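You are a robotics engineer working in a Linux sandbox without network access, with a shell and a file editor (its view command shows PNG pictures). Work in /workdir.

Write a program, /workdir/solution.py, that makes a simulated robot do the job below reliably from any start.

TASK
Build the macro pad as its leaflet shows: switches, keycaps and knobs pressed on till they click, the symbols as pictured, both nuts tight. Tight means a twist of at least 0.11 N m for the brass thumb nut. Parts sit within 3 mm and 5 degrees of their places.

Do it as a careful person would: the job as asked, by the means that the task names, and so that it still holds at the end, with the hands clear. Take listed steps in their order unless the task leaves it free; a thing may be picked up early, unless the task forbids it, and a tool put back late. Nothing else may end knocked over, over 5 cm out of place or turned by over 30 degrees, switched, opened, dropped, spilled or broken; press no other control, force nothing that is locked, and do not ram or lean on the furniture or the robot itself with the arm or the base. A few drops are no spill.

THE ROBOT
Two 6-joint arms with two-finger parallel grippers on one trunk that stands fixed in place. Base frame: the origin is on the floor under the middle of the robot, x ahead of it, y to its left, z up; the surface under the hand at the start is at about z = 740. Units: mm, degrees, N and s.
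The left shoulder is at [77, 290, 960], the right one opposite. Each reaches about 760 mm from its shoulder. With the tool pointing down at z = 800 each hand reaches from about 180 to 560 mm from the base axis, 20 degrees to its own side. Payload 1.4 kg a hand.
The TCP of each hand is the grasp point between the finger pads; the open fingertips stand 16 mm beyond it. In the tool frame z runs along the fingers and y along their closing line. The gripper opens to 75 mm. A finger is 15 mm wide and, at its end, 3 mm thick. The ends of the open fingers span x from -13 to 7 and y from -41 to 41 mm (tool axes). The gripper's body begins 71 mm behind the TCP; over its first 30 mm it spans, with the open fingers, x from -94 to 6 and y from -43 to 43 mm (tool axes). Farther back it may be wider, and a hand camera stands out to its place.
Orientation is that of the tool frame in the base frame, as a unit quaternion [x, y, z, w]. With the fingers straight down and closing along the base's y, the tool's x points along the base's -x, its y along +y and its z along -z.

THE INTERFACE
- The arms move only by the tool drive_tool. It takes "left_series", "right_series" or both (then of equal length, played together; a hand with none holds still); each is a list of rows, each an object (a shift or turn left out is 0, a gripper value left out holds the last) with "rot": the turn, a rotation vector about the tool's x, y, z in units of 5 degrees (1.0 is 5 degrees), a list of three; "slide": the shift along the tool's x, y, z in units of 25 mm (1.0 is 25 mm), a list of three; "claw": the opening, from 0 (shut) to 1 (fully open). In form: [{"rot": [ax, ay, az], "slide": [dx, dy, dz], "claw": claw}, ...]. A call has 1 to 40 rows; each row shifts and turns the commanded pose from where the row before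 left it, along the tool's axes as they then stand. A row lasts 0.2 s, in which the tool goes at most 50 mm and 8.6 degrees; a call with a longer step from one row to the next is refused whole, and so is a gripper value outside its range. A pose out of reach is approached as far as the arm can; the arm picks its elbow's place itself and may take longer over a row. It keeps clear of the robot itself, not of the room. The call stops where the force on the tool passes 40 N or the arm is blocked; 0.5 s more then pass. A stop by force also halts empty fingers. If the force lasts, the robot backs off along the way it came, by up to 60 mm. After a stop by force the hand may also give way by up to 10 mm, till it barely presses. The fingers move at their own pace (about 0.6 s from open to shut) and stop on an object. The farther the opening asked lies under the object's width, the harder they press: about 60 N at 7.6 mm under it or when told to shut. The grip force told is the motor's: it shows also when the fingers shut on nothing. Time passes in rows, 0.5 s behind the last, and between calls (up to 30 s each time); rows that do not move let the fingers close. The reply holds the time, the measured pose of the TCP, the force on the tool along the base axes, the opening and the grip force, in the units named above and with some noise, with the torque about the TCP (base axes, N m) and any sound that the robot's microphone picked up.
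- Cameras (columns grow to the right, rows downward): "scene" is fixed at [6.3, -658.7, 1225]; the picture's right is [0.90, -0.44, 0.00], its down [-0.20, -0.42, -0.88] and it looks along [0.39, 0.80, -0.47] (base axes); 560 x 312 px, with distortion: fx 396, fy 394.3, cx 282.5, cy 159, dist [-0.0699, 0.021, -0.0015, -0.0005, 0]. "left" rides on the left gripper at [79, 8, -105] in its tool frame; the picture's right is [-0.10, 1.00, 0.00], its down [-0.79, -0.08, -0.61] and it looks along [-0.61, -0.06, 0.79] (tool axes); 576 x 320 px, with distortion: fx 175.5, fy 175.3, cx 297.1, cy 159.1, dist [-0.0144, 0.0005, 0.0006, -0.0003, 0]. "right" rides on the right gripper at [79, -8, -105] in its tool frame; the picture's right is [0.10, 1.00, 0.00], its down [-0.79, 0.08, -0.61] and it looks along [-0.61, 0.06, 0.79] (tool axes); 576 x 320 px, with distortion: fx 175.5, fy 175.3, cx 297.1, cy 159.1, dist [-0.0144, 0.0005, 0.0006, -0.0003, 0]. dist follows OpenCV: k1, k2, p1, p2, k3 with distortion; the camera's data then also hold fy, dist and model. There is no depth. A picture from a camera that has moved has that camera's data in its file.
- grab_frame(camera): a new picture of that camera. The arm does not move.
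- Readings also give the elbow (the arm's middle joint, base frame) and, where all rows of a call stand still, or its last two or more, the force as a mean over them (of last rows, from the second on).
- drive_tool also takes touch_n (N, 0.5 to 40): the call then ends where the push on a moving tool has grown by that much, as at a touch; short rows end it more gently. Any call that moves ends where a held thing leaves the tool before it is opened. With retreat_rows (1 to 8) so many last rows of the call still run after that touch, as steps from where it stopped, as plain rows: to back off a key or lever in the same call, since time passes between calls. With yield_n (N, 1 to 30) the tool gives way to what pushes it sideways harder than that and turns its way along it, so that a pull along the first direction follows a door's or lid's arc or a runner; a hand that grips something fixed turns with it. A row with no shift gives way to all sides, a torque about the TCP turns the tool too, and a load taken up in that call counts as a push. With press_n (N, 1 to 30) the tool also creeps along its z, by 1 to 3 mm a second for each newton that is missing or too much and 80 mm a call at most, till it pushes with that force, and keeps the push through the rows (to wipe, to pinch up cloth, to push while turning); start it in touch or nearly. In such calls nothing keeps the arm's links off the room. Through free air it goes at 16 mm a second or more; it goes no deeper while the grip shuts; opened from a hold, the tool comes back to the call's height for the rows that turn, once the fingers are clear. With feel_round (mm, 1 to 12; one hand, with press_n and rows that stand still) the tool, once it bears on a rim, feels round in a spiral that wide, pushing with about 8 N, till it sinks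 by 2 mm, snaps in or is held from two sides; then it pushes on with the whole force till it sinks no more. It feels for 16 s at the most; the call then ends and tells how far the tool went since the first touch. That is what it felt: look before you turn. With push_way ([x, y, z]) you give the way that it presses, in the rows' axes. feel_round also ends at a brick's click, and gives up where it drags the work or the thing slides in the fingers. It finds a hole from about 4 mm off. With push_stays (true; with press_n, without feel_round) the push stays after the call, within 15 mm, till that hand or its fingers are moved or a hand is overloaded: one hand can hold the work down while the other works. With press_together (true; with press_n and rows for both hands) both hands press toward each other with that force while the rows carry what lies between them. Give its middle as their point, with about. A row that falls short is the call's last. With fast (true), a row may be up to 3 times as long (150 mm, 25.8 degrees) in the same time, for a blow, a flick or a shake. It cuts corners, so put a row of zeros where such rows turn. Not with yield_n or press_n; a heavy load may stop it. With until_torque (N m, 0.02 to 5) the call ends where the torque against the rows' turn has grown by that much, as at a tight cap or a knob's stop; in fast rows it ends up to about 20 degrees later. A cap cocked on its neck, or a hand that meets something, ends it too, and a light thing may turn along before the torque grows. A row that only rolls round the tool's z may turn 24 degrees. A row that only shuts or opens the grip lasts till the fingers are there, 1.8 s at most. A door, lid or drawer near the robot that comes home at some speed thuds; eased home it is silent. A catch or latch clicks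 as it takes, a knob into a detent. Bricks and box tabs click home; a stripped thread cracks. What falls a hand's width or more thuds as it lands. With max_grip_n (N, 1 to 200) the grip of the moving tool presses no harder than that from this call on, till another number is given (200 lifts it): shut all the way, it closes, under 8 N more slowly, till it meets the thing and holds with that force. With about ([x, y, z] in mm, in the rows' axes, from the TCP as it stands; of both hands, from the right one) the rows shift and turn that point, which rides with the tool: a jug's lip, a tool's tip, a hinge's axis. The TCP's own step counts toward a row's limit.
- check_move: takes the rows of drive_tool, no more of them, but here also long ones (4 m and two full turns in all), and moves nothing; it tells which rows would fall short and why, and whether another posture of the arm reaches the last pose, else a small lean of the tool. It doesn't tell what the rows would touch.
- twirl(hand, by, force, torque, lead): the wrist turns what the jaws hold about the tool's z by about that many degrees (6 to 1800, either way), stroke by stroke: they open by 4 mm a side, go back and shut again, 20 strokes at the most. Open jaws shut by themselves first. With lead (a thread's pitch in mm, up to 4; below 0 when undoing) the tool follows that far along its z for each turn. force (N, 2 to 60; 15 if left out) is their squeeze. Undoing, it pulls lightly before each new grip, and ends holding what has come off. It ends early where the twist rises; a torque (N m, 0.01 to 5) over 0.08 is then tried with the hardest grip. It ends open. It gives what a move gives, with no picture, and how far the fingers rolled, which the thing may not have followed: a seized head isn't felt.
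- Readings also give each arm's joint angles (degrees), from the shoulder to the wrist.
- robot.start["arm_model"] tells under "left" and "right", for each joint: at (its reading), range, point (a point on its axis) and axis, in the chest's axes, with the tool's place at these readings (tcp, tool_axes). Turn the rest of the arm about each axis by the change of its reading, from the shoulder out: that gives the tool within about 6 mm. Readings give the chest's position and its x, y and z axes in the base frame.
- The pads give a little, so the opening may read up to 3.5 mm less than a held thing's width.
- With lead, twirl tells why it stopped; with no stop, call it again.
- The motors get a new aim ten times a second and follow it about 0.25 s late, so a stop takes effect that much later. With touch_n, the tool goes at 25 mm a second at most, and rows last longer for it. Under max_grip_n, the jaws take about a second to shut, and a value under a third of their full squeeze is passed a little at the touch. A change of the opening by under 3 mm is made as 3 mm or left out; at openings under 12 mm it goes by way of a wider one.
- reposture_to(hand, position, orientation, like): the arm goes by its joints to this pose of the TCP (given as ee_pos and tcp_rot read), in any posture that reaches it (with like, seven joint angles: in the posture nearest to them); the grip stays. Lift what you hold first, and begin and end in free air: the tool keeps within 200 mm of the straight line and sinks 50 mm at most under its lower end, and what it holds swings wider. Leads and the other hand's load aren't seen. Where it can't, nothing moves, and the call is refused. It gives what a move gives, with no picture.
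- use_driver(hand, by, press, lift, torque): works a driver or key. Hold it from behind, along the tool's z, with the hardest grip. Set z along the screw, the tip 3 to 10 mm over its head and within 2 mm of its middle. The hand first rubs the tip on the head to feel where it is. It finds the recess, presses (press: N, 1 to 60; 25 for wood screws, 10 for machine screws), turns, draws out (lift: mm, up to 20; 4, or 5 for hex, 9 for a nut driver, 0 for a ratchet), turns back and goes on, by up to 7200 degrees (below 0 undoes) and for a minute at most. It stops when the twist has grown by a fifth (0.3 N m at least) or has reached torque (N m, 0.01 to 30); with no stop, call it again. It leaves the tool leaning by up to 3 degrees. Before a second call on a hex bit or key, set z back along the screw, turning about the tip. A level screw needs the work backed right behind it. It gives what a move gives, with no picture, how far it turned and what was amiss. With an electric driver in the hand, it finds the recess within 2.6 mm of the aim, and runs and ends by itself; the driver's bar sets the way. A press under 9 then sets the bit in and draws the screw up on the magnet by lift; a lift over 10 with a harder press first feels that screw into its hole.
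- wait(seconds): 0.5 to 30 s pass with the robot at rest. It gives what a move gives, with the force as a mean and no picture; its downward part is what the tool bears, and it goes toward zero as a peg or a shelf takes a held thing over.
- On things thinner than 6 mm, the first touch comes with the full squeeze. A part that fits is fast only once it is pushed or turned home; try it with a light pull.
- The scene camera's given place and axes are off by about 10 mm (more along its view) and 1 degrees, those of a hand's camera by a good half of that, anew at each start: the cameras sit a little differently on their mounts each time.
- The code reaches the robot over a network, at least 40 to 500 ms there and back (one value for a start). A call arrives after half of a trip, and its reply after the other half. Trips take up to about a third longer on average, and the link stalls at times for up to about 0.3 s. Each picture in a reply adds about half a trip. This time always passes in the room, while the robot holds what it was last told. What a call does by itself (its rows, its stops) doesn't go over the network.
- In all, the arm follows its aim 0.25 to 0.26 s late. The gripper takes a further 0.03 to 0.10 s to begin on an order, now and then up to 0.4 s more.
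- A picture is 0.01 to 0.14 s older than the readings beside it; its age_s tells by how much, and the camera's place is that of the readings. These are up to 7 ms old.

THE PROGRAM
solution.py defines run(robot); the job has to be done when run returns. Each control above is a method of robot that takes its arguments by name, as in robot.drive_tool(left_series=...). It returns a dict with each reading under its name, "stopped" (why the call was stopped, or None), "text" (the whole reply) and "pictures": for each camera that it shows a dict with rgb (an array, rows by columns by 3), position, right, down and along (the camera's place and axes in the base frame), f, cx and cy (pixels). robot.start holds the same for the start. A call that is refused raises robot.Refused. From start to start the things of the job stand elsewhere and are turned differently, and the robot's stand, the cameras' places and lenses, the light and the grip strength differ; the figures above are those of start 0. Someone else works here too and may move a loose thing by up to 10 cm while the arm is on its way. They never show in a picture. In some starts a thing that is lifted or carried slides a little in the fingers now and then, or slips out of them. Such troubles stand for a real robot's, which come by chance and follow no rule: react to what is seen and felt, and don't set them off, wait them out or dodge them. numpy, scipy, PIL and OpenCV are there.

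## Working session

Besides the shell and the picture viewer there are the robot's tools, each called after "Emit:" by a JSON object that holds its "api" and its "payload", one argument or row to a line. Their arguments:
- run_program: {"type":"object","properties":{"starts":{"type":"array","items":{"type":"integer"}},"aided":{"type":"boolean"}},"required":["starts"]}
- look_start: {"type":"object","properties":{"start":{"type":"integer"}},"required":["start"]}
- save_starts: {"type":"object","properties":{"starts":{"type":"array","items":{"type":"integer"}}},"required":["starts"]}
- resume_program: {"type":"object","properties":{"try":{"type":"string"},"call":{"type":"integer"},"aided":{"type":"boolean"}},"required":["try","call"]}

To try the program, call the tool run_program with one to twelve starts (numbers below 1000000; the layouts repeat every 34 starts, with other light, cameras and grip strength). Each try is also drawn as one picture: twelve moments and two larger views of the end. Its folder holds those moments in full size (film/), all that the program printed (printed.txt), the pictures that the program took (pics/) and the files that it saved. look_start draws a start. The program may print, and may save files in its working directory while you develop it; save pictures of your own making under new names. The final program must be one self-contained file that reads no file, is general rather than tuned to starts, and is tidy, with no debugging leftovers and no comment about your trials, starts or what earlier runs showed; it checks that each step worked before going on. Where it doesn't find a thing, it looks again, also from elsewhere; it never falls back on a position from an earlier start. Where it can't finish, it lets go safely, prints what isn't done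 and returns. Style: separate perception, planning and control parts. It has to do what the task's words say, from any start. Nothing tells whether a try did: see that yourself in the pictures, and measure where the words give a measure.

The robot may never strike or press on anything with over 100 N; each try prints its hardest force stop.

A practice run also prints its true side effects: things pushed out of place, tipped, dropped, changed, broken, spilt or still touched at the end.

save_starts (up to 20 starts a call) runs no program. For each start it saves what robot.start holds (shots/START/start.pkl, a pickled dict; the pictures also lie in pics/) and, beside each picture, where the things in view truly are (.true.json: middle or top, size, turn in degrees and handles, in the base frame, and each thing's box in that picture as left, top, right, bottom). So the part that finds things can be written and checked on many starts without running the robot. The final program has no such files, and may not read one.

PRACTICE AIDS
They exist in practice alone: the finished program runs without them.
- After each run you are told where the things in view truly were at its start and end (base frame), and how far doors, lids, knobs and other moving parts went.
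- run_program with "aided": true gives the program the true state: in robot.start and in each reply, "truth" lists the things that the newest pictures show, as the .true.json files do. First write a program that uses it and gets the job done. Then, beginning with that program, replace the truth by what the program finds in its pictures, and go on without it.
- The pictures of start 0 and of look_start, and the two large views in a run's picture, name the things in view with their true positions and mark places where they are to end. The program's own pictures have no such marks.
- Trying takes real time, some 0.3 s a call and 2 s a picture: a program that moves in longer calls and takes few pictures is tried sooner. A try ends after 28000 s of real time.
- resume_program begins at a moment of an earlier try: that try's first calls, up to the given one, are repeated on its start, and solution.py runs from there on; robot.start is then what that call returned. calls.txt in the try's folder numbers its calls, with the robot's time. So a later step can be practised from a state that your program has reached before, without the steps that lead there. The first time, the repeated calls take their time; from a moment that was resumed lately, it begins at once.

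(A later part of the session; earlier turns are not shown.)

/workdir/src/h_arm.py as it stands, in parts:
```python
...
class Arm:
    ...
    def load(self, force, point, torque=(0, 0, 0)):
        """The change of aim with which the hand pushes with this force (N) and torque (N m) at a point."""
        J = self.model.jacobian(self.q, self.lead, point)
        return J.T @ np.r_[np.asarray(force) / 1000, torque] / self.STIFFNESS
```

```bash
cd /workdir; cat dev/lib.py dev/ex.py dev/ex2.py dev/ex3.py solution.py dev/pr.sh dev/data.py dev/det.py dev/rec2.py dev/plan.py mont.py; ls runs | tail -30
```

```text
import os;os.environ["OPENBLAS_NUM_THREADS"]="1"
import glob,pickle,sys,time,json,os
sys.path.insert(0,'/workdir')
from mont import mont
for _f in sorted(glob.glob('/workdir/src/[a-z]_*.py')): exec(compile(open(_f).read(),_f,'exec'))
cv2.setNumThreads(1)
np.set_printoptions(suppress=True,precision=2,linewidth=170)
def draw_edges(pic,bodies,s=2):
    im=cv2.resize(pic.rgb[...,::-1].astype(np.uint8),None,fx=s,fy=s,interpolation=cv2.INTER_CUBIC)
    for b in bodies:
        e=b.edges;X=apply(b.pose,e[:,:3]);v=(pic.eye-X)@b.pose[:3,:3]
        k=np.where(e[:,15]==0,(v*e[:,6:9]).sum(1)*(v*e[:,9:12]).sum(1)<0,True)&(pic.local(X)[:,2]>10)
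        for (u,v),kind in zip((pic.project(X[k])+.5)*s-.5,e[k,15]):
            if 0<=u<im.shape[1]-1 and 0<=v<im.shape[0]-1: im[int(round(v)),int(round(u))]=(255,0,255) if kind<2 else (0,255,0)
    return im
from lib import *
def begin(robot):
    c=Cell(robot)
    b=np.array([t for t in robot.start['truth'] if 'frame' in t['name']][0]['centre'])+[60,0,-13]
    c.origin=b
    for a in c.arms:
        a.model.stand=pose(p=-b)
        a.model.fit_mount(Picture(robot.start['pictures'][a.hand]),a.opening)
    return c
def park(c,a): a.travel(pose(tool_down(a.side*20),np.array([270,a.side*400,960])-c.origin))
def notes(r): return [l for l in r['text'].split('\n') if not l.startswith(('left_','right_','chest','truth','clock')) and 'joints allow' not in l]
def deg6(d): return np.r_[d[:3],np.degrees(d[3:])].round(2)
def truth(c,name,r=None):
    r=r or c.robot.grab_frame(camera='scene')
    return [dict(t,p=np.array(t['centre'])-c.origin) for t in r['truth'] if name in t['name']]
def calibrate(c,a):
    for i in range(3):
        a.travel(pose(tool_down(-a.side*30*i,20),[-60,a.side*(100+30*i),150-30*i]))
        p=c.snap(a);a.model.fit_mount(p,a.opening);c.mask(a,p);c.locate(a,p,0)

def align(c,a,T,across=.7,along=.8,n=3,**k):
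    for i in range(n):
        a.settle(T,across,along,**k);p=c.look(a)
        if a.settle(T,across*1.2,along*1.2,tries=0,**k): break
    return p
def at(R,tip): return pose(R,np.array(tip,float)-R@[1.5,0,16])
def best_yaw(a,p,yaw,period,lean=0):
    c=[(min(a.margin(raised(at(tool_down(y,lean),p),30)),30)-abs(wrap(y+a.side*30))*.05,y) for y in yaw+np.arange(0,360,period)]
    return max(c)[1]
def save(p,name): cv2.imwrite(name+'.png',p.rgb[...,::-1].astype(np.uint8));pickle.dump((p.rgb.astype(np.uint8),p.K,p.dist,p.pose,p.hidden),open(name+'.pk','wb'))
class Counter:
    def __init__(s,robot,n=0): s.r=robot;s.n=n;s.start=robot.start;s.Refused=robot.Refused
    def __getattr__(s,k):
        def f(**a): s.n+=1;return getattr(s.r,k)(**a)
        return f
def checkpoint(c,name,extra=None):
    import copyreg
    r=c.robot
    for o in [c]+c.arms: o.robot=None
    pickle.dump((r.n,c,extra),open(name+'.ck','wb'));print('checkpoint',name,r.n)
    for o in [c]+c.arms: o.robot=r
def restore(robot,path):
    n,c,extra=pickle.load(open(path,'rb'));r=Counter(robot,n)
    for o in [c]+c.arms: o.robot=r
    return c,extra
def find(c,a,t):
    return min(truth(c,t['name'],c.robot.grab_frame(camera=a.hand)),key=lambda u:np.linalg.norm(u['p']-t['p']))
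def pick(c,a,t,h,force,yaw=None,lean=0,opening=30):
    R0=tool_down(best_yaw(a,t['p'],0,30,lean),lean)
    a.travel(a.within_reach(at(R0,t['p']+[0,0,60])));t=find(c,a,t)
    g=t['foot_top_z'][0]-752;yaw=best_yaw(a,t['p'],t['yaw'],90,lean) if yaw is None else yaw
    T=at(tool_down(yaw,lean),[*t['p'][:2],g+h])
    a.travel(raised(T,22),opening=opening,height=50);align(c,a,raised(T,22),1.5,3,1)
    a.slide(raised(T,3),4);align(c,a,T,.9,.7,2)
    a.fingers(0,2,max_grip_n=force);c.look(a)
    P=pose(rot_z(yaw),[*t['p'][:2],g]);H=inverse(a.tool)@P;H[1,3]=0
    H[:3,:3]=exp_rot(log_rot(H[:3,:3]@(inverse(T)@P)[:3,:3].T)*[0,1,0])@(inverse(T)@P)[:3,:3]
    o=a.opening;a.slide(raised(a.tool,25),8);print('picked',t['name'],t['p'],'hold',H[:3,3],o,a.opening,notes(a.reply))
    return H
def rep(c,a,H,G,tag,look=False):
    if look: p=c.look(a)
    print('   ',tag,deg6(difference(G,a.tool@H)),'F',a.force,'op',a.opening,notes(a.reply))
    if look: return p
HALF={'switch':7.9,'nut':7,'keycap':6,'knob':8.5}
def kind(t): return [k for k in HALF if k in t['name']][0]
def look2(c,a):
    r=c.robot.grab_frame(camera=a.hand);p=Picture(r['pictures'][a.hand]);c.mask(a,p)
    p.located=c.locate(a,p,0) or c.locate(a,p,5);p.truth=[dict(t,p=np.array(t['centre'])-c.origin) for t in r['truth']]
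    return p
def held_truth(c,a,p,k):
    L=[t for t in p.truth if k in t['name']];tip=apply(a.tool,(1.5,0,14))
    t=min(L,key=lambda t:np.linalg.norm(t['p']-tip)) if L else None
    return t
def refine_hold(c,a,H,k,T,n=7):
    rng=np.random.default_rng(1);X=[]
    for i in range(n):
        a.slide(shifted(T,rng.uniform(-3,3,3)),3);p=look2(c,a);t=held_truth(c,a,p,k)
        if t: X.append(apply(inverse(a.tool),t['p']))
    X=np.array(X);H=H.copy();old=H[:3,3].copy();H[:3,3]=X.mean(0)-H[:3,2]*HALF[k]
    print('hold',old,'->',H[:3,3],'sd',X.std(0));return H
def doubt(c): c.case.covariance=c.case.covariance+planar(1,.5)
def press_to(a,q0,F,point): return a.play([q0+a.load([0,0,-F],point)]*2)
def view_pose(a,point,dist,yaw,lean):
    R=tool_down(yaw,lean);cam=a.model.mount[:3,3];ray=rot_y(-23)@UP
    return pose(R,np.array(point,float)-R@(cam+dist*ray))
def azimuth(a,p):
    d=np.array(p[:2])-(a.model.stand[:3,3]+a.kinematics.points[0])[:2];return np.degrees(np.arctan2(d[1],d[0]))
def keep(c,a,tag,D,**k):
    p=look2(c,a);D.append(dict(k,tag=tag,hand=a.hand,rgb=p.rgb.astype(np.uint8),K=p.K,dist=p.dist,pose=p.pose,hidden=np.packbits(p.hidden),located=p.located,share=p.share,truth=p.truth,tool=a.tool,opening=a.opening,cov=getattr(p,'covariance',None),step=getattr(p,'step',None)));return p
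def kind_of(t): return [k for k in KINDS if k.name in t['name']][0]
def in_hand(a,p,k,H,slack=(2,.7,.4,2.)):
    tool=p.pose@inverse(a.model.mount);T=tool@H;x,y,z=tool[:3,:3].T;up=T[:3,2];fw=np.cross(y,up)
    moves=np.array([np.r_[.4*fw,0,0,0],np.r_[.4*y,0,0,0],np.r_[.4*up,0,0,0],np.r_[0,0,0,np.radians(2.5)*y]])
    g,T=fit_part([Patch(p,T[:3,3])],k,T,moves,np.array(slack)/[.4,.4,.4,2.5]*.25)
    return g,inverse(tool)@T
def pick2(c,a,t,h,force,yaw=None,lean=0,opening=30):
    k=kind_of(t)
    R0=tool_down(best_yaw(a,t['p'],0,30,lean),lean)
    a.travel(a.within_reach(at(R0,t['p']+[0,0,60])));t=find(c,a,t)
    g=t['foot_top_z'][0]-752;yaw=best_yaw(a,t['p'],t['yaw'],90,lean) if yaw is None else yaw
    T=at(tool_down(yaw,lean),[*t['p'][:2],g+h])
    a.travel(raised(T,22),opening=opening,height=50);p=align(c,a,raised(T,22),1.5,3,1)
    P=pose(rot_z(t['yaw']),[*t['p'][:2],g+k.height/2]);_,P=fit_part([Patch(p,P[:3,3])],k,P,*freedoms(k,P,False,(2,2,.05)))
    T=at(tool_down(yaw,lean),[*P[:2,3],g+h])
    a.slide(raised(T,3),4);align(c,a,T,.9,.7,2)
    a.fingers(0,2,max_grip_n=force);p=c.look(a)
    P=pose(rot_z(yaw+(90*round(wrap(yaw_of(P)-yaw)/90) if k.period else 0)),P[:3,3]);H=inverse(a.tool)@P;H[1,3]=0
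    H[:3,:3]=exp_rot(log_rot(H[:3,:3]@(inverse(T)@P)[:3,:3].T)*[0,1,0])@(inverse(T)@P)[:3,:3]
    g1,H1=in_hand(a,p,k,H,(4,2,.1,.5))
    o=a.opening;a.slide(raised(a.tool,25),8);g2,H2=in_hand(a,c.look(a),k,H1)
    print('picked',t['name'],t['p'],'hold',H[:3,3],H1[:3,3],H2[:3,3],deg6(difference(H1,H2)),round(g1),round(g2),o,a.opening,notes(a.reply))
    return H1
import lib
from ex import *
T0=[0]
def mklog(c):
    n=[0];F=open('log.txt','a')
    def log(*w,tag=None):
        s=''
        if tag is not None and not isinstance(tag,str): save(tag,f'q{n[0]:03d}');s=f'q{n[0]:03d}';n[0]+=1
        print(c.robot.n,*[np.round(x,2) if isinstance(x,(float,np.floating)) else x for x in w],s,flush=True,file=F)
    lib.log=log;return log
def true_part(t):
    k=kind_of(t);return Part(k,resting(k,rot_z(t['yaw']),t['p']))
def parts_from_truth(c):
    c.parts=[true_part(t) for t in truth(c,'',c.robot.start) if any(k in t['name'] for k in HALF)]
def use(c,a):
    o=c.other(a)
    if not getattr(o,'parked',0): park(c,o);o.parked=1
    if not getattr(a,'cal',0): calibrate(c,a);a.cal=1
    a.parked=0
def fetch(c,part,seat,log):
    for i in range(4):
        t0=time.process_time();P=Planner(c.arms,c.solids(part),part,seat);d=P.direct();s=P.staged() if d[0]>REGRASP_COST else (np.inf,)
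        way=d if d[0]<=s[0] else s;g=way[1]
        log(part.kind.name,part.pose[:3,3],'direct',d[0],'staged',s[0],g.arm.hand,g.yaw,g.lean,g.opening,way[2] if way is d else way[2][:3,3],'cpu',time.process_time()-t0)
        use(c,g.arm);h=Handling(c,g.arm);h.take(part,g)
        if way is d: return h,d[2],g.lean
        h.put_down(part,s[2],g.opening)
def report(c,h,name):
    p=look2(c,h.arm);t=held_truth(c,h.arm,p,name);return t and (t['p'],t['yaw'],t['tilt'])

def guarded(f):
    def run(robot):
        import traceback
        try: f(robot)
        except Exception as e:
            print(repr(e));print(''.join(traceback.format_exc().splitlines(True)[-14:]),file=open('log.txt','a'))
    return run

def nearest(c,kind,xy): return min((p for p in c.parts if p.kind is kind and not p.seat),key=lambda p:np.linalg.norm(p.pose[:2,3]-xy))
def fitting(c,part,seat,log):
    h,yaw,lean=fetch(c,part,seat,log);f=Fitting(c,h.arm,seat,yaw,lean);log('margin',h.arm.margin(f.goal(0)));return f
from ex2 import *
class Fit:
    def __init__(s,c,h,seat,yaw,lean,log): s.c,s.h,s.arm,s.seat,s.yaw,s.lean,s.log=c,h,h.arm,seat,yaw,lean,log;s.kind=seat.kind;s.D=[]
    def point(s): return apply(s.arm.hold,(0,0,-s.kind.height/2))
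    def goal(s,height,aside=(0,0)):
        R=s.c.case.pose[:3,:3]@tool_down(s.yaw,s.lean);R=exp_rot(np.cross(R@s.arm.hold[:3,2],UP))@R
        return pose(R,s.seat.at(s.seat.mouth+height)[:3,3]+(*aside,0)-R@s.arm.hold[:3,3])
    def offset(s): return deg6(-s.arm.error(s.goal(0),s.point()))
    def look(s,tag=''):
        s.c.doubt_case(.3);p=keep(s.c,s.arm,tag,s.D,hold=s.arm.hold.copy(),kind=s.kind.name,mount=s.arm.model.mount,case=s.c.case.pose);s.D[-1]['hidden']=np.packbits(p.covered);p.hidden=p.covered
        return p
    def trials(s,n,modes,lift,inside,spread=2.0,seed=0):
        arm=s.arm;rng=np.random.default_rng(seed);trim=np.zeros(6)
        for i in range(n):
            aside=rng.uniform(-spread,spread,2)*(i>2);mode=modes[i%len(modes)]
            arm.peck(s.goal(0,aside),trim,lift,3.5);s.look('peck');e=s.offset()
            step=arm.error(s.goal(0,aside));step[2]=0
            if e[2]>inside: trim+=step*max(.25,1/(1+i*.7))
            if e[2]<inside: s.log('peck',aside,e[:3],'IN');continue
            arm.rub(apply(arm.tool,s.point()),(0,0),*mode);s.look('rub');f=s.offset()
            s.log('peck',aside,e[:3],'rub',mode,f,'IN' if f[2]<inside else '',s.c.case.pose[:2,3],arm.heard or '')
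            if arm.heard: break
        pickle.dump(s.D,open(s.kind.name.replace(' ','_')+'.pk','wb'))
def nearest(c,kind,xy): return min((p for p in c.parts if p.kind is kind and not p.seat),key=lambda p:np.linalg.norm(p.pose[:2,3]-xy))
def start(c,part,seat,log):
    h,yaw,lean=fetch(c,part,seat,log);f=Fit(c,h,seat,yaw,lean,log);f.look('lifted')
    h.arm.travel(h.arm.within_reach(f.goal(16)));f.look('hover');h.arm.slide(f.goal(7),4);f.look('near');log('margin',h.arm.margin(f.goal(0)),'hold',h.arm.hold[:3,3]);return f
def true_off(f,p):
    t=held_truth(f.c,f.arm,p,f.kind.name)
    return np.r_[apply(inverse(p.pose@inverse(f.arm.model.mount)),t['p']),t['tilt']] if t else None
def pecks(f,asides,lift,depth,inside=None,trim=None):
    arm=f.arm;trim=np.zeros(6) if trim is None else trim
    for i,aside in enumerate(asides):
        arm.peck(f.goal(0,aside),trim,lift,depth);p=f.look('peck');e=f.offset()
        step=arm.error(f.goal(0,aside));step[2]=0
        f.log('peck',np.array(aside),e[:3],'Fz',arm.force[2],'true hold',true_off(f,p),arm.heard or '')
        if inside is not None and e[2]<inside: return trim
        if e[2]>-1.5: trim+=step*max(.3,1/(1+i*.7))
    return trim
def ramp(h,point,forces,log,name):
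    arm=h.arm;base=arm.q+arm.band.mean(0);arm.heard=[]
    for F in forces:
        h.push(F,point,4,base);log('push',F,apply(arm.tool,(1.5,0,16)),'Fz',arm.force,arm.opening,arm.heard or '',report(h.cell,h,name))
        if arm.heard: break
    arm.play([arm.aim+(base-arm.aim)*k for k in (.5,1)])
    return bool(arm.heard)
def top_press(f,height,forces):
    arm,h=f.arm,f.h;R=f.c.case.pose[:3,:3]@tool_down(f.yaw,f.lean);tip=np.array([1.5+5.5*np.sign(f.lean),0,16])
    G=lambda d:pose(R,apply(f.c.case.pose,(0,f.seat.y,height+d))-R@tip)
    arm.fingers(0,2,max_grip_n=10);arm.slide(G(4),4);h.align(lambda:G(3),.8,1.5,tip,2);arm.slide(G(-2),2)
    ok=ramp(h,apply(arm.tool,tip),forces,f.log,f.kind.name);arm.slide(G(30),5);return ok
import sys; sys.path.insert(0,'/workdir/dev')
from ex2 import *
@guarded
def run(robot):
    robot=Counter(robot);c=begin(robot);log=mklog(c);parts_from_truth(c)
    S=int(os.getcwd().split('start')[-1])
    def done(part,seat): part.seat=seat;c.update_case()
    def tr(a,name):
        p=look2(c,a);return [(t['p'],t['yaw'],t['tilt']) for t in p.truth if name in t['name']]
    def frame():
        a=c.arms[0 if c.origin[1]>0 else 1];use(c,a)
        lean={15:0,29:0,22:20,4:30,13:10}[S]
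        f=Framing(c,a,-90*a.side,lean,a.side*(25 if S==4 else 0)-5);f.take()
        a.travel(a.within_reach(f.goal(14)),height=70);f.see(f.look())
        f.align(lambda:f.goal(8),1.2,2.,f.PAD,2,f.see)
        log('margin',a.margin(f.goal(0)),f.ends().ravel(),tr(a,'frame'))
        for i in range(14):
            p,miss=f.peck(lambda:f.goal(0),np.array(f.PAD),7);f.see(p)
            log('peck',f.ends().ravel(),a.force[2],tr(a,'frame'),c.case.pose[:2,3],yaw_of(c.case.pose),tag=p)
            if f.ends()[:,2].max()<-4: break
        f.let_go(72,30);c.framed=True;c.update_case();p=f.look();log('end',tr(a,'frame'),c.case.pose[:2,3],yaw_of(c.case.pose),p.share,tag=p)
    def nut(i):
        seat=Seat(c.case,NUT,STUDS_Y[i]);part=nearest(c,NUT,(0,STUDS_Y[i]));f=fitting(c,part,seat,log);f.enter();a=f.arm;log(report(c,f,'nut'))
        lean=20 if S in (22,4) else 0
        f.let_go(26,12 if lean==0 else 25);done(part,seat);az=azimuth(a,seat.at(0)[:3,3]);foot=12.
        half=45 if lean else 60
        def T(th): return tool_poses(tool_down(az+th,lean),seat.at(foot)[:3,3]+2*UP,pad_point(lean)-(0,0,1.5))
        a.travel(raised(T(half),18),26,height=50);a.slide(T(half),4)
        for k in range(40):
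            p=f.align(lambda:T(half),1.5,1.2,rounds=1)
            P=seat.at(foot);g,P=fit_part([Patch(p,P[:3,3])],NUT,P,np.array([[0,0,.4,0,0,0]]),np.array([4.]));z=P[2,3]-26
            a.fingers(0,1,max_grip_n=15);t0=a.reply[a.hand+'_wrist_torque'][2];o=a.opening
            h=half if foot>7.2 else -half+30 if 0 else half
            st=a.follow(a.model.joints(np.array([T(th) for th in np.linspace(half,-half,int(half/3.5))[1:]])),until_torque=.2)
            t1=a.reply[a.hand+'_wrist_torque'][2];ld=np.degrees(a.lead[3:]);e=a.error(T(-half));F=a.force;nn=notes(a.reply)
            c.doubt_case(3);r=report(c,f,'nut')
            log(k,'z',z,int(g),o,'tq',t0,t1,ld,'F',F,'err',deg6(e),r,c.case.pose[:2,3],yaw_of(c.case.pose),nn)
            a.fingers(26,2);foot=max(6,r[0][2]-26)
            if st and foot<7 or abs(yaw_of(c.case.pose))>15: break
            a.follow(a.model.joints(np.array([T(th) for th in np.linspace(-half,half,int(half/3.5))[1:]])))
        f.let_go(30,40)
    for job in (frame,lambda:nut(0)):
        try: job()
        except Trouble as e:
            log('TROUBLE',e)
            for a in c.arms:
                if a.held: Handling(c,a).let_go(30,40)
#!/bin/bash
cd /workdir; n=$(ls runs | tail -1 | cut -c1-3); for d in runs/${n}_*$4; do echo "== $d"; grep -E "${3:-.}" $d/log.txt | cut -c1-${1:-200} | tail -${2:-60}; done
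from ex import *
def load(s,run='018'):
    X=pickle.load(open(f'/workdir/runs/{run}_start{s}/data.pkl','rb'))
    for d in X['D']: d['pic']=topic(d)
    return X
def topic(d):
    p=Picture.__new__(Picture);p.rgb=d['rgb'].astype(np.float32);p.height,p.width=p.rgb.shape[:2];p.K,p.dist,p.pose=d['K'],d['dist'],d['pose']
    p.hidden=np.unpackbits(d['hidden'])[:p.height*p.width].reshape(p.height,p.width);p.located=d['located'];return p
STARTS=[7,10,26,2,13,31,8,20,5,18]
def crop(p,P,mm=17,size=150,label=''):
    uv=p.project(P);r=mm*p.K[0,0]/p.local(P)[2]
    u,v=np.meshgrid(np.linspace(-r,r,size)+uv[0],np.linspace(-r,r,size)+uv[1])
    im=cv2.remap(p.rgb.astype(np.uint8),u.astype(np.float32),v.astype(np.float32),cv2.INTER_CUBIC)[...,::-1].copy()
    im=np.clip(im*min(2.5,110/np.median(p.rgb)),0,255).astype(np.uint8)
    cv2.putText(im,label,(2,10),0,0.35,(255,0,255),1);return im
def views_of(X,t,tags=('close',),maxd=200,own=False):
    out=[]
    for d in X['D']:
        p=d['pic']
        if d['tag'] not in tags or not d['located']: continue
        if own and not np.array_equal(d['part']['p'],t['p']): continue
        if not any(u['name']==t['name'] and np.linalg.norm(u['p']-t['p'])<2 for u in d['truth']): continue
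        l=p.local(t['p'])
        if np.linalg.norm(l)>maxd or l[2]<50 or (p.eye-t['p'])[2]<.45*np.linalg.norm(l): continue
        if p.shows(p.project(t['p']+corners((-10,)*3,(10,)*3))[None]).all(): out.append(p)
    return out
def kind_of(t): return [k for k in KINDS if k.name in t['name']][0]
def show(p,k,T,size=110):
    P=Patch(p,T[:3,3]);g,st=P.explain(k,T);f=lambda im:cv2.resize(np.clip(np.moveaxis(im,0,-1)*100,0,255).astype(np.uint8)[...,::-1],(size,size),interpolation=cv2.INTER_CUBIC)
    return [f(P._cut(np.zeros((1,2)))[0]),f(P.draw(k,T,st[0]))]
from data import *
for a in sys.argv[1:]: exec(a)
ims=[];LEAF={7:(225,11,-4.3),10:(215,-24,7.9),26:(229,22,0),2:(226,-15,5),13:(215,-31,2.7),31:(230,9,0),8:(223,-3,3.5),20:(234,-5,-8.9),5:(222,30,-3),18:(228,-24,-1.4)}
for s in STARTS:
    X=load(s);t0=time.process_time();V=TopView(ground)
    sol=[box(pose(p=(55,y,20)),(-29,-20,-20),(29,20,1)) for y in np.linspace(-114,114,7)]+[box(pose(p=(-60,y,0)),(-29,-20,0),(29,20,17)) for y in np.linspace(-114,114,7)]
    sol+=[box(pose(p=(*pad, 0)), (-PAD_HALF, -PAD_HALF, 0), (PAD_HALF, PAD_HALF, PAD_HEIGHT)) for pad in PADS]+[box(pose(p=(55,y,20)),(-4,-4,0),(4,4,16)) for y in STUDS_Y+SHAFTS_Y]
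    L=LEAF[s];sol+=[box(pose(rot_z(L[2])@rot_y(26),(L[0],L[1],-12)),(-2,y,z),(2,y+54,z+70)) for y in np.arange(-216,216,54) for z in (0,70,140)]
    for d in X['D']:
        if d['tag']=='survey' and d['located']: V.add(d['pic'],sol)
    S=V.spots(.5);dt=time.process_time()-t0
    parts={tuple(t['p']):t for d in X['D'] if d['tag']=='survey' for t in d['truth'] if any(k in t['name'] for k in HALF)}
    hit=[];used=set()
    for t in parts.values():
        e=[np.linalg.norm(p[:2]-t['p'][:2]) for _,p in S];i=int(np.argmin(e));used.add(i) if e[i]<12 else 0;hit.append((round(S[i][0],1) if e[i]<12 else 0,round(e[i]),t['name'][:9],tuple(t['p'][:2].astype(int))))
    print(s,round(dt,1),len(parts),sorted(hit)[:3],'maxerr',max(h[1] for h in hit if h[0]),'false',[(round(S[i][0],1),*S[i][1][:2].astype(int)) for i in range(len(S)) if i not in used][:7])
    ims.append(np.repeat(np.clip(V.score[::-1,::-1]*120,0,255).astype(np.uint8)[...,None],3,-1))
mont(ims,'/workdir/v/a.png',4,1)
from data import *
from multiprocessing import Pool
for a in sys.argv[1:]: exec(a)
def one(s):
    X=load(s);out=[];rng=np.random.default_rng(s)
    for t in X['parts']:
        V=views_of(X,t,own=True)
        if len(V)<2: continue
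        k=kind_of(t);t0=time.process_time()
        F=recognise(V,KINDS,t["p"][:2]+rng.uniform(-4,4,2));g,k1,T=F[0];dt=time.process_time()-t0
        alt=[f[0] for f in F if not (f[1] is k1 and f[2][:3,2]@T[:3,2]>.9 and (not k.period or tilt_of(T)>20 or abs(wrap(yaw_of(f[2])-yaw_of(T),k.period))<30))]
        dy=wrap(yaw_of(T)-t['yaw'],k.period) if k.period and not t['tilt'] else 0
        out.append(dict(s=s,t=t,k=k.name,k1=k1.name,T=T,g=g,m=g-max(alt or [0]),e=T[:3,3]-t['p'],dtilt=tilt_of(T)-t['tilt'],dy=dy,dt=dt,n=len(V),ims=sum([show(p,k1,T) for p in V[:3]],[]),cols=[Patch(p,T[:3,3]).explain(k,T)[1][0] for p in V]))
    return out
R=sum(Pool(2).map(one,STARTS),[]);ims=[]
for r in R:
    r['bad']=r['k']!=r['k1'] or abs(r['dtilt'])>10 or abs(r['dy'])>8 or np.linalg.norm(r['e'])>2.2
    if r['bad'] or r['m']<10:
        print('BAD' if r['bad'] else 'close',r['s'],r['k'],r['k1'],r['t']['p'],'T',r['t']['tilt'],'e',r['e'],round(r['dtilt']),round(r['dy']),'gain',round(r['g']),'margin',round(r['m']),r['n'])
        ims+=(r['ims']+[r['ims'][0]*0]*6)[:6]
for k in KINDS:
    Q=[r for r in R if r['k']==k.name and not r['bad']]
    print(k.name,len(Q),'sd',np.std([r['e'] for r in Q],0),'mean',np.mean([r['e'] for r in Q],0),'yaw',np.std([r['dy'] for r in Q]).round(1),'gain',np.percentile([r['g'] for r in Q],[0,50]).round(),'margin',np.percentile([r['m'] for r in Q],[0,10,50]).round(),'t',np.mean([r['dt'] for r in Q]).round(2))
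if ims: mont(ims,'/workdir/v/a.png',12,1)
pickle.dump(R,open('/tmp/rec.pkl','wb'))
import sys;sys.path.insert(0,'/workdir/dev')
from ex2 import *
class R:
    Refused=Exception
    def __init__(s,n):
        s.start=pickle.load(open(f'/workdir/shots/{n}/start.pkl','rb'));import tr;s.start['truth']=tr.truth(n)
for n in map(int,sys.argv[1:]):
  c=begin(R(n));parts_from_truth(c)
  for p in c.parts:
    seat=Seat(c.case,p.kind,{'switch':44,'keycap':44,'nut':118,'knob':-35}[p.kind.family],{'switch':0,'keycap':11}.get(p.kind.family,18),3,0)
    t0=time.time();P=Planner(c.arms,c.solids(p),p,seat);t1=time.time();d=P.direct();s=P.staged()
    print(p.kind.name,p.pose[:3,3],len(P.grips),'%.1f'%d[0],d[1] and '%s %d %d %d'%(d[1].arm.hand,d[1].yaw,d[1].lean,d[2]),'| %.1f'%s[0],s[1] and '%s %d %s'%(s[1].arm.hand,s[1].lean,s[2][:2,3].round()),'| %.1f %.1f'%(t1-t0,time.time()-t1))
import sys,cv2,numpy as np
def mont(files,dst,cols=2,s=1.5,rot=False,box=None):
    ims=[]
    for f in files:
        im=cv2.imread(f) if isinstance(f,str) else f
        if box: im=im[box[1]:box[3],box[0]:box[2]]
        if rot: im=im[::-1,::-1]
        im=cv2.resize(im,None,fx=s,fy=s,interpolation=cv2.INTER_CUBIC)
        if isinstance(f,str): cv2.putText(im,f.split('/')[-1][:-4],(3,14),0,0.5,(255,0,255),1)
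        ims.append(im)
    h=max(i.shape[0] for i in ims);w=max(i.shape[1] for i in ims)
    ims=[np.pad(i,((0,h-i.shape[0]),(0,w-i.shape[1]),(0,0))) for i in ims]
    while len(ims)%cols: ims.append(ims[0]*0)
    cv2.imwrite(dst,np.vstack([np.hstack(ims[i:i+cols]) for i in range(0,len(ims),cols)]))
if __name__=='__main__':
    a=sys.argv
    mont(a[4:],'v/a.png',int(a[1]),float(a[2]),a[3]=='r')
021_start22
021_start29
021_start4
022_start22
022_start4
023_start22
023_start4
024_start22
025_start22
026_start22
026_start4
027_start22
027_start29
027_start4
028_start22
028_start29
028_start4
029_start4
030_start15
030_start22
030_start29
030_start4
031_start15
031_start22
031_start29
031_start4
032_start15
032_start22
032_start29
032_start4
```

View /workdir/start0/pics/000_scene.png

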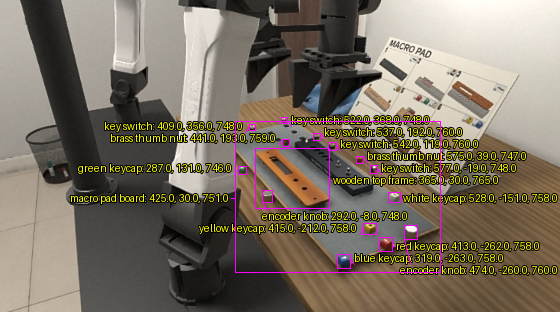

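```bash
cd /workdir; ls runs/032_start15; cat runs/032_start15/printed.txt | tail -20; cut -c1-260 runs/032_start15/log.txt | tail -62
```

```text
calls.txt
film
film.png
log.txt
pics
printed.txt
q000.pk
q000.png
q001.pk
q001.png
q002.pk
q002.png
q003.pk
q003.png
solution.py
21 closed 55.5 
23    frame 0.79 129 [-0.01  0.26  0.41 -0.   -0.03 -0.  ] 
25    frame 0.77 128 [-0.03 -0.32  0.38  0.04 -0.13 -0.03] 
28    frame 0.8 127 [-0.01 -0.43  0.39  0.09 -0.17 -0.03] 
29 margin 24.35 [-0.25 -0.65  8.11 -0.7  -0.65  7.64] [(array([56., -1., 47.]), -90.0, 0)] 
31    frame 0.79 128 [-0.02 -0.34  0.45 -0.02 -0.16 -0.01] 
32 peck [ -1.18   0.8   -9.66  -0.49   0.8  -10.05] 1.0 [(array([55.,  0., 29.]), -90.0, 0)] [56.42 -0.38] -0.07 q000
36 end [(array([55.,  0., 23.]), -90.0, 0)] [55.44 -0.28] 0.07 0.9 q001
36 nut [-19.  317.   -4.9] direct 0.0 staged inf left 60.0 0.0 27.12 -105.0 cpu 1.2 
38 hover 238.43 [-18.72 316.78  -4.9 ] 
52 closed 15.9 [ 0.98  0.   13.44] wanted [ 1.5  0.  13. ] 
54    held 460.92 -0.01 
54 margin 31.42 
57    held 485.21 -0.16 
64 peck [-4.  0.] [-0.23  0.51 -1.04] 5.4 [ 0.84  0.   13.35] [] q002
64    held 407.04 -0.9 
66 peck [0 0] [ 0.44  1.25 -3.84] 3.6 [ 1.74 -0.01 12.32] [] q003
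67 (array([ 54., 118.,  38.]), 52.0, 0) 
75 0 z 12.03 451 17.3 tq 0.0 0.08 [-0.23  0.12 -0.74] F [ 4.6 -2.  -0.6] err [-0.63 -1.09  0.64 -0.17  0.03 -0.59] (array([ 54., 118.,  38.]), -53.0, 0) [55.16 -0.48] 0.27 [] 
83 1 z 11.88 437 17.3 tq -0.02 0.04 [-0.73  0.15 -0.58] F [ 4.  -0.8 -0.5] err [-0.31 -1.4  -1.   -0.27 -0.16 -0.32] (array([ 55., 118.,  37.]), -174.0, 0) [55.29 -0.46] 0.26 [] 
90 2 z 11.44 470 17.3 tq -0.02 0.11 [-0.16  0.27 -0.75] F [ 5.1 -1.  -0.8] err [-0.81 -0.49  0.11 -0.01  0.16 -0.43] (array([ 55., 118.,  37.]), 82.0, 0) [55.32 -0.46] 0.17 [] 
97 3 z 11.1 400 17.1 tq 0.0 0.06 [-0.36  0.4  -0.7 ] F [ 7.4 -1.6 -1.6] err [-0.56 -0.06 -0.64  0.1   0.03 -0.31] (array([ 55., 118.,  37.]), -40.0, 0) [55.43 -0.42] 0.11 [] 
103 4 z 11.07 476 17.2 tq -0.01 0.08 [-0.29  0.25 -0.73] F [ 4.3  0.1 -0.4] err [-0.63 -0.91 -0.63  0.01  0.15 -0.45] (array([ 55., 118.,  37.]), -143.0, 0) [55.57 -0.39] -0.0 [] 
109 5 z 10.72 434 17.1 tq -0.02 0.12 [-0.18  0.26 -0.61] F [ 2.8 -0.9  0.3] err [ 0.02 -1.32  0.96 -0.06 -0.01 -0.24] (array([ 56., 118.,  36.]), 92.0, 0) [55.54 -0.43] -0.04 [] 
115 6 z 10.18 436 17.6 tq -0.05 0.07 [ 0.03  0.13 -0.68] F [ 7.6 -2.6 -1.7] err [-0.87 -1.47  0.29 -0.08  0.29 -0.37] (array([ 56., 118.,  36.]), -24.0, 0) [55.92 -0.37] -0.05 [] 
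122 7 z 10.3 408 16.4 tq -0.06 0.08 [-0.32  0.06 -0.51] F [ 5.3 -1.2  0.7] err [-0.43 -1.56 -0.29 -0.27  0.11 -0.04] (array([ 56., 118.,  36.]), -143.0, 0) [55.95 -0.36] -0.23 [] 
128 8 z 10.11 356 17.7 tq 0.04 0.05 [-0.25  0.39 -0.48] F [ 4.9 -1.4 -0.6] err [-0.49 -2.23  0.48  0.09 -0.04 -0.35] (array([ 57., 118.,  35.]), 98.0, 0) [56.2  -0.36] -0.29 [] 
134 9 z 9.58 460 17.1 tq 0.05 0.07 [ 0.09  0.42 -0.32] F [ 4.5 -0.7 -0.1] err [-0.73 -0.54  0.46  0.23  0.2   0.06] (array([ 57., 118.,  35.]), -9.0, 0) [56.42 -0.34] -0.45 [] 
140 10 z 9.5 412 17.1 tq 0.03 0.04 [-0.53  0.34  0.01] F [ 5.1 -1.7  0.1] err [-0.31 -1.79  0.74 -0.04 -0.29  0.25] (array([ 57., 118.,  35.]), -130.0, 0) [56.45 -0.32] -0.49 [] 
146 11 z 9.12 347 17.6 tq 0.08 0.09 [ 0.    0.41 -0.46] F [ 3.7 -1.2 -0.2] err [-0.54 -0.4  -0.03  0.22  0.21 -0.17] (array([ 57., 118.,  35.]), 126.0, 0) [56.54 -0.27] -0.52 [] 
153 12 z 9.16 387 17.1 tq 0.01 0.08 [ 0.06 -0.01 -0.04] F [ 4.2 -1.7 -0.2] err [-0.08 -1.49  0.05 -0.32  0.24  0.37] (array([ 58., 118.,  34.]), 5.0, 0) [56.73 -0.31] -0.5 [] 
161 13 z 8.69 377 17.2 tq 0.03 0.05 [-0.22  0.23 -0.09] F [ 4.9 -1.9  1.2] err [-0.93 -0.18 -0.3  -0.09  0.15  0.27] (array([ 58., 118.,  34.]), -99.0, 0) [56.88 -0.26] -0.6 [] 
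169 14 z 8.34 438 17.2 tq 0.01 0.11 [-0.43  0.19 -0.05] F [ 6.2 -2.6  0.6] err [-0.67  0.37 -0.82 -0.15  0.06  0.36] (array([ 58., 118.,  34.]), 139.0, 0) [56.97 -0.26] -0.75 [] 
176 15 z 8.2 328 17.4 tq 0.09 0.04 [-0.22  0.17  0.06] F [ 4.9 -0.7 -1. ] err [-0.39  0.02  0.25 -0.16  0.02  0.41] (array([ 58., 118.,  34.]), 35.0, 0) [57.09 -0.24] -0.69 [] 
182 16 z 8.17 337 17.1 tq -0.06 0.1 [-0.68  0.14 -0.01] F [ 5.3 -1.7 -1. ] err [-0.17 -2.03 -1.49 -0.22 -0.08  0.04] (array([ 59., 118.,  33.]), -86.0, 0) [57.19 -0.26] -0.78 [] 
190 17 z 7.73 425 17.2 tq -0.01 0.05 [0.11 0.52 0.28] F [ 5.3 -2.4 -1.4] err [-0.33  0.39  0.57  0.3   0.14  0.46] (array([ 59., 118.,  33.]), 157.0, 0) [57.17 -0.29] -0.82 [] 
196 18 z 7.23 277 16.4 tq -0.01 0.11 [-0.87  0.16 -0.43] F [ 4.8 -1.6 -1.1] err [-0.32 -2.52 -0.29 -0.29 -0.29 -0.59] (array([ 59., 118.,  33.]), 40.0, 0) [57.49 -0.29] -0.87 [] 
203 19 z 7.37 334 17.2 tq 0.04 0.05 [-0.31  0.5   0.54] F [ 7.3 -2.9 -1.9] err [-0.47 -1.16 -0.23  0.22 -0.01  0.56] (array([ 59., 118.,  33.]), 29.0, 0) [57.4  -0.28] -1.0 [] 
209 20 z 7.53 338 17.1 tq -0.01 0.07 [-0.36  0.39  0.15] F [-1.2  0.  -2.6] err [ 0.27 -1.16  1.26  0.01 -0.18  0.03] (array([ 59., 118.,  33.]), 28.0, 0) [57.41 -0.26] -1.0 [] 
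215 21 z 7.29 316 16.9 tq 0.03 0.04 [-0.06  0.22  0.25] F [ 5.3 -1.9 -0.5] err [-0.09 -0.88  1.07 -0.05  0.16  0.23] (array([ 59., 118.,  33.]), 27.0, 0) [57.51 -0.25] -0.96 [] 
224 22 z 7.34 352 17.1 tq 0.04 0.11 [-0.42  0.27 -0.03] F [ 0.8 -0.8 -2.2] err [-0.13 -0.94  0.33 -0.06  0.04 -0.12] (array([ 59., 118.,  33.]), 26.0, 0) [57.48 -0.26] -0.96 [] 
230 23 z 7.34 304 16.5 tq 0.09 0.12 [-0.49  0.39  0.07] F [ 0.   0.1 -3. ] err [-0.03 -1.4   0.78  0.04 -0.12 -0.14] (array([ 59., 118.,  33.]), 24.0, 0) [57.47 -0.23] -1.04 [] 
237 24 z 7.28 373 16.4 tq 0.03 0.07 [-0.6   0.39 -0.35] F [ 2.8  0.6 -2.2] err [-0.02 -0.74  0.03  0.06 -0.03 -0.5 ] (array([ 59., 118.,  33.]), 23.0, 0) [57.56 -0.18] -0.99 [] 
244 25 z 7.31 327 16.4 tq 0.0 0.1 [-0.44  0.75 -0.12] F [ 2.4 -0.5  0.7] err [-0.27 -1.47 -0.03  0.52 -0.03 -0.46] (array([ 59., 118.,  33.]), 22.0, 0) [57.56 -0.24] -1.0 [] 
251 26 z 7.43 365 16.3 tq -0.07 0.12 [-0.78  0.58 -0.34] F [ 7.6 -1.6 -2.6] err [-0.25 -1.46 -0.17  0.25 -0.14 -0.59] (array([ 59., 118.,  33.]), 21.0, 0) [57.48 -0.23] -1.03 [] 
257 27 z 7.41 333 16.4 tq -0.01 0.07 [-0.9   0.65 -0.4 ] F [ 4.2 -1.2 -1.1] err [-0.9  -1.44  0.03  0.35 -0.19 -0.75] (array([ 60., 118.,  33.]), 20.0, 0) [57.61 -0.15] -1.05 [] 
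264 28 z 7.31 331 16.4 tq -0.07 0.12 [-0.43  0.52 -0.54] F [ 7.  -2.8 -2. ] err [-0.56 -1.32  0.08  0.23  0.09 -0.65] (array([ 60., 118.,  33.]), 19.0, 0) [57.65 -0.18] -1.04 [] 
270 29 z 7.54 342 16.4 tq -0.09 0.08 [-0.76  0.39 -0.7 ] F [ 4.4 -1.7 -0.4] err [-0.61 -0.34  0.38  0.14  0.   -0.72] (array([ 60., 118.,  33.]), 18.0, 0) [57.74 -0.2 ] -1.04 [] 
276 30 z 7.51 295 16.6 tq -0.04 0.08 [-0.71  0.58 -0.83] F [ 3.9 -1.6 -2.8] err [-0.2  -0.65  0.83  0.29 -0.08 -0.82] (array([ 60., 118.,  33.]), 18.0, 0) [57.69 -0.17] -1.09 [] 
284 31 z 7.39 334 16.5 tq -0.07 0.12 [-1.32  0.72 -0.63] F [ 5.  -0.8 -0.8] err [-0.55 -0.95 -0.16  0.37 -0.38 -0.64] (array([ 60., 118.,  33.]), 17.0, 0) [57.55 -0.14] -1.17 [] 
290 32 z 7.39 373 16.8 tq 0.02 0.12 [-0.91  0.57 -1.  ] F [ 3.3 -1.5 -1.6] err [-0.07 -1.28  1.21  0.26 -0.18 -1.02] (array([ 60., 118.,  33.]), 17.0, 0) [57.72 -0.17] -1.11 [] 
296 33 z 7.27 308 16.6 tq -0.08 0.15 [-0.91  0.76 -0.65] F [ 4.4  0.  -1.2] err [-0.36 -1.57  1.01  0.47 -0.21 -0.64] (array([ 60., 118.,  33.]), 16.0, 0) [57.8  -0.23] -1.11 [] 
304 34 z 7.73 340 16.6 tq -0.06 0.15 [-0.63  0.64 -0.62] F [ 4.9 -1.9 -1.9] err [-0.56 -0.71 -0.47  0.41  0.14 -0.36] (array([ 60., 118.,  33.]), 15.0, 0) [57.88 -0.16] -1.1 [] 
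311 35 z 7.49 352 16.7 tq -0.06 0.15 [-1.    0.68 -0.7 ] F [ 7.4 -1.  -0.7] err [-0.44 -1.28  0.08  0.39 -0.13 -0.54] (array([ 60., 118.,  33.]), 15.0, 0) [57.8  -0.19] -1.19 [] 
317 36 z 7.43 369 17.3 tq 0.0 0.17 [-0.84  0.94 -0.89] F [ 1.4  0.7 -1. ] err [-0.4  -0.99  0.96  0.68 -0.16 -0.87] (array([ 60., 118.,  33.]), 15.0, 0) [57.83 -0.16] -1.17 [] 
323 37 z 7.37 351 16.8 tq -0.01 0.16 [-0.99  0.65 -1.36] F [ 4.6 -2.4 -2.2] err [-0.3  -0.64  0.66  0.38 -0.13 -1.11] (array([ 60., 118.,  33.]), 14.0, 0) [57.74 -0.18] -1.23 [] 
329 38 z 7.44 353 16.8 tq -0.04 0.1 [-0.98  0.78 -1.  ] F [ 7.  -1.5 -0.3] err [-0.39 -2.09 -0.03  0.52 -0.14 -0.91] (array([ 60., 118.,  33.]), 14.0, 0) [57.96 -0.21] -1.2 [] 
336 39 z 7.35 365 16.9 tq -0.12 0.13 [-0.74  0.58 -1.33] F [3.9 0.2 0. ] err [-0.38 -0.77  0.72  0.33  0.06 -0.88] (array([ 60., 118.,  33.]), 13.0, 0) [57.85 -0.2 ] -1.25 [] 
```

```bash
cd /workdir; cut -c1-200 runs/028_start22/log.txt | head -120; cat tr.py; python3 -c "
import json;d=json.load(open('shots/0/pics/000_scene.true.json'));print(json.dumps(d)[:3000])"
```

```text
9 hover 612.61 [ 12.66 206.48  11.51] 
21 (30,) lean -25.0 before [-0.34 -0.23 12.39  0.   12.  ] moved [ 0.59 -0.14 -1.03] closed [ 0.41  0.41 11.83  2.   12.  ] 
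21 closed 14.7 [-1.16  0.   12.53] wanted [-1.62  0.   13.  ] 
28    lifted [ 0.42  0.35 11.3   2.  ] 14.7 
34 hover 670.25 [ 12.72 206.16  11.5 ] 
53 (5, 30) lean -25.0 before [-1.1   1.47 13.53  0.   12.  ] moved [-0.9  -0.16  0.37] closed [-0.88  0.06 12.9   3.   13.  ] 
53 closed 14.6 [-1.8   0.   13.68] wanted [-1.62  0.   13.  ] 
60    lifted [-0.78  0.1  13.16  3.  ] 14.6 
66 hover 669.32 [ 14.97 205.26  11.49] 
94 (12,) lean -25.0 before [ 0.38  0.46 12.44  0.   12.  ] moved [-0.11  0.01  0.12] closed [ 0.44  0.42 12.51  0.   12.  ] 
94 closed 15.0 [-0.62  0.   12.52] wanted [-1.62  0.   13.  ] 
101    lifted [ 0.31  0.02 12.22  0.  ] 15.0 
107 hover 696.68 [ 16.34 205.46  11.48] 
129 (5, 15) lean -25.0 before [-0.86 -0.   13.36  0.   12.  ] moved [-0.18  0.33  0.56] closed [-0.7  -0.19 12.93  1.   13.  ] 
129 closed 14.9 [-1.52  0.   13.6 ] wanted [-1.62  0.   13.  ] 
136    lifted [-0.68 -0.38 13.3   1.  ] 14.9 
142 hover 251.48 [ 22.93 207.75   8.  ] 
163 (2, 30) lean -12.0 before [ 0.77 -0.64 11.32 28.   10.  ] moved [1.37 0.72 1.15] closed [ 2.13  0.17 10.97 34.   12.  ] 
163 closed 14.6 [ 0.78  0.   13.38] wanted [ 0.  0. 13.] 
170    lifted [ 1.96  0.15 11.16 34.  ] 14.6 
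176 hover 270.96 [ 24.05 206.69   8.  ] 
193 (30,) lean -12.0 before [-0.82  0.88 10.85 26.   10.  ] moved [ 1.85 -0.57  2.25] closed [-1.22  0.   11.05 17.   12.  ] 
193 closed 14.6 [-0.64  0.   12.9 ] wanted [ 0.  0. 13.] 
200    lifted [-0.48 -0.2  11.08 16.33] 14.6 
206 hover 670.2 [ 28.54 205.01   8.01] 
221 (5, 30) lean -12.0 before [ 0.5   1.29 12.9   0.    8.  ] moved [0.13 0.73 0.09] closed [ 1.03 -0.57 12.09  2.    9.  ] 
221 closed 14.7 [ 0.06  0.   12.75] wanted [ 0.  0. 13.] 
228    lifted [ 0.8   0.32 12.31  1.33] 14.7 
234 hover 456.55 [165.79   7.95  -5.9 ] 
259 (30,) lean 30.0 before [ 2.01  1.3  13.47  0.   -6.  ] moved [0.13 0.01 0.23] closed [ 1.79 -0.14 12.67  0.   -5.  ] 
259 closed 17.0 [ 3.24  0.   12.81] wanted [ 4.  0. 13.] 
266    lifted [ 1.76  0.25 13.24  0.  ] 17.0 
272 hover 495.08 [163.66   8.71  -5.91] 
305 (5, 30) lean 30.0 before [ 3.83 -1.56 13.04  0.   -6.  ] moved [-0.95  0.81 -0.54] closed [ 2.88  0.39 12.03  0.   -6.  ] 
305 closed 17.0 [ 4.89  0.   12.34] wanted [ 4.  0. 13.] 
312    lifted [ 2.44  0.5  13.02  0.33] 17.0 
318 hover 490.35 [165.02   9.27  -5.9 ] 
343 (12,) lean 30.0 before [ 2.41 -0.05 15.48  0.   -6.  ] moved [-0.09  0.04 -0.28] closed [ 1.98 -0.16 14.71  1.   -5.  ] 
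343 closed 17.4 [ 2.96  0.   14.9 ] wanted [ 4.  0. 13.] 
350    lifted [ 2.03  0.35 15.31  1.  ] 17.4 
356 hover 504.61 [164.52   9.32  -5.9 ] 
376 (5, 15) lean 30.0 before [ 3.32 -0.4  13.48  0.   -6.  ] moved [ 0.66 -0.11  1.24] closed [ 4.99  0.11 13.91  0.   -6.  ] 
376 closed 17.3 [ 3.64  0.   13.01] wanted [ 4.  0. 13.] 
383    lifted [ 4.21  0.36 13.9   0.33] 17.3 
import json,sys,glob
def truth(s):
    T={}
    out=[]
    for c in ('scene','left','right'):
        for t in json.load(open(f'shots/{s}/pics/000_{c}.true.json'))['things']:
            k=(t['name'],tuple(t['centre']))
            if k not in T: T[k]=t
    return sorted(T.values(),key=lambda t:t['name'])
if __name__=='__main__':
    for s in sys.argv[1:]:
        print('--',s)
        print('; '.join(f"{t['name'].replace('keycap','K').replace('key switch','SW').replace('brass thumb ','').replace('encoder ','').replace('macro pad ','').replace('wooden top ','')} {[int(x) for x in t['centre']]} y{int(t['yaw'])}"+(f" T{t['tilt']}" if t['tilt'] else '') for t in truth(s)))
{"time_s": 0.0, "things": [{"name": "wooden top frame", "centre": [365.0, 30.0, 765.0], "size": [266.0, 56.0, 6.0], "yaw": -90.0, "tilt": 0, "foot_top_z": [762.0, 768.0], "box": [255, 148, 329, 208]}, {"name": "key switch", "centre": [409.0, 356.0, 748.0], "size": [16.0, 16.0, 16.0], "yaw": 29.0, "tilt": 0, "foot_top_z": [740.0, 756.0], "box": [249, 124, 255, 130]}, {"name": "key switch", "centre": [577.0, -19.0, 748.0], "size": [16.0, 16.0, 16.0], "yaw": -131.0, "tilt": 79, "foot_top_z": [739.0, 757.0], "box": [370, 165, 377, 173]}, {"name": "key switch", "centre": [542.0, 119.0, 760.0], "size": [16.0, 16.0, 16.0], "yaw": -9.0, "tilt": 0, "foot_top_z": [752.0, 768.0], "box": [328, 142, 336, 150]}, {"name": "key switch", "centre": [537.0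, 192.0, 760.0], "size": [16.0, 16.0, 16.0], "yaw": -103.0, "tilt": 0, "foot_top_z": [752.0, 768.0], "box": [313, 133, 320, 140]}, {"name": "key switch", "centre": [522.0, 368.0, 748.0], "size": [16.0, 16.0, 16.0], "yaw": 133.0, "tilt": 0, "foot_top_z": [740.0, 756.0], "box": [281, 117, 287, 123]}, {"name": "brass thumb nut", "centre": [575.0, 39.0, 747.0], "size": [18.0, 18.0, 14.0], "yaw": 72.0, "tilt": 0, "foot_top_z": [740.0, 754.0], "box": [356, 156, 363, 163]}, {"name": "brass thumb nut", "centre": [441.0, 193.0, 759.0], "size": [18.0, 18.0, 14.0], "yaw": 86.0, "tilt": 0, "foot_top_z": [752.0, 766.0], "box": [282, 139, 289, 146]}, {"name": "white keycap", "centre": [528.0, -151.0, 758.0], "size": [18.0, 18.0, 12.0], "yaw": 97.0, "tilt": 0, "foot_top_z": [752.0, 764.0], "box": [388, 192, 400, 202]}, {"name": "green keycap", "centre": [287.0, 131.0, 746.0], "size": [18.0, 18.0, 12.0], "yaw": -126.0, "tilt": 0, "foot_top_z": [740.0, 752.0], "box": [238, 166, 246, 174]}, {"name": "red keycap", "centre": [413.0, -262.0, 758.0], "size": [18.0, 18.0, 12.0], "yaw": -76.0, "tilt": 0, "foot_top_z": [752.0, 764.0], "box": [379, 237, 392, 251]}, {"name": "blue keycap", "centre": [319.0, -263.0, 758.0], "size": [18.0, 18.0, 12.0], "yaw": 172.0, "tilt": 0, "foot_top_z": [752.0, 764.0], "box": [337, 254, 350, 268]}, {"name": "yellow keycap", "centre": [415.0, -212.0, 758.0], "size": [18.0, 18.0, 12.0], "yaw": 95.0, "tilt": 0, "foot_top_z": [752.0, 764.0], "box": [363, 223, 376, 234]}, {"name": "encoder knob", "centre": [292.0, -8.0, 748.0], "size": [22.0, 22.0, 17.0], "yaw": 4.0, "tilt": 0, "foot_top_z": [740.0, 757.0], "box": [262, 190, 272, 202]}, {"name": "encoder knob", "centre": [474.0, -260.0, 760.0], "size": [22.0, 22.0, 17.0], "yaw": -106.0, "tilt": 0, "foot_top_z": [752.0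, 769.0], "box": [404, 225, 417, 239]}, {"name": "macro pad board", "centre": [425.0, 30.0, 751.0], "size": [600.0, 240.0, 22.0], "yaw": -90.0, "tilt": 0, "foot_top_z": [740.0, 762.0], "box": [235, 121, 440, 272]}]}
```

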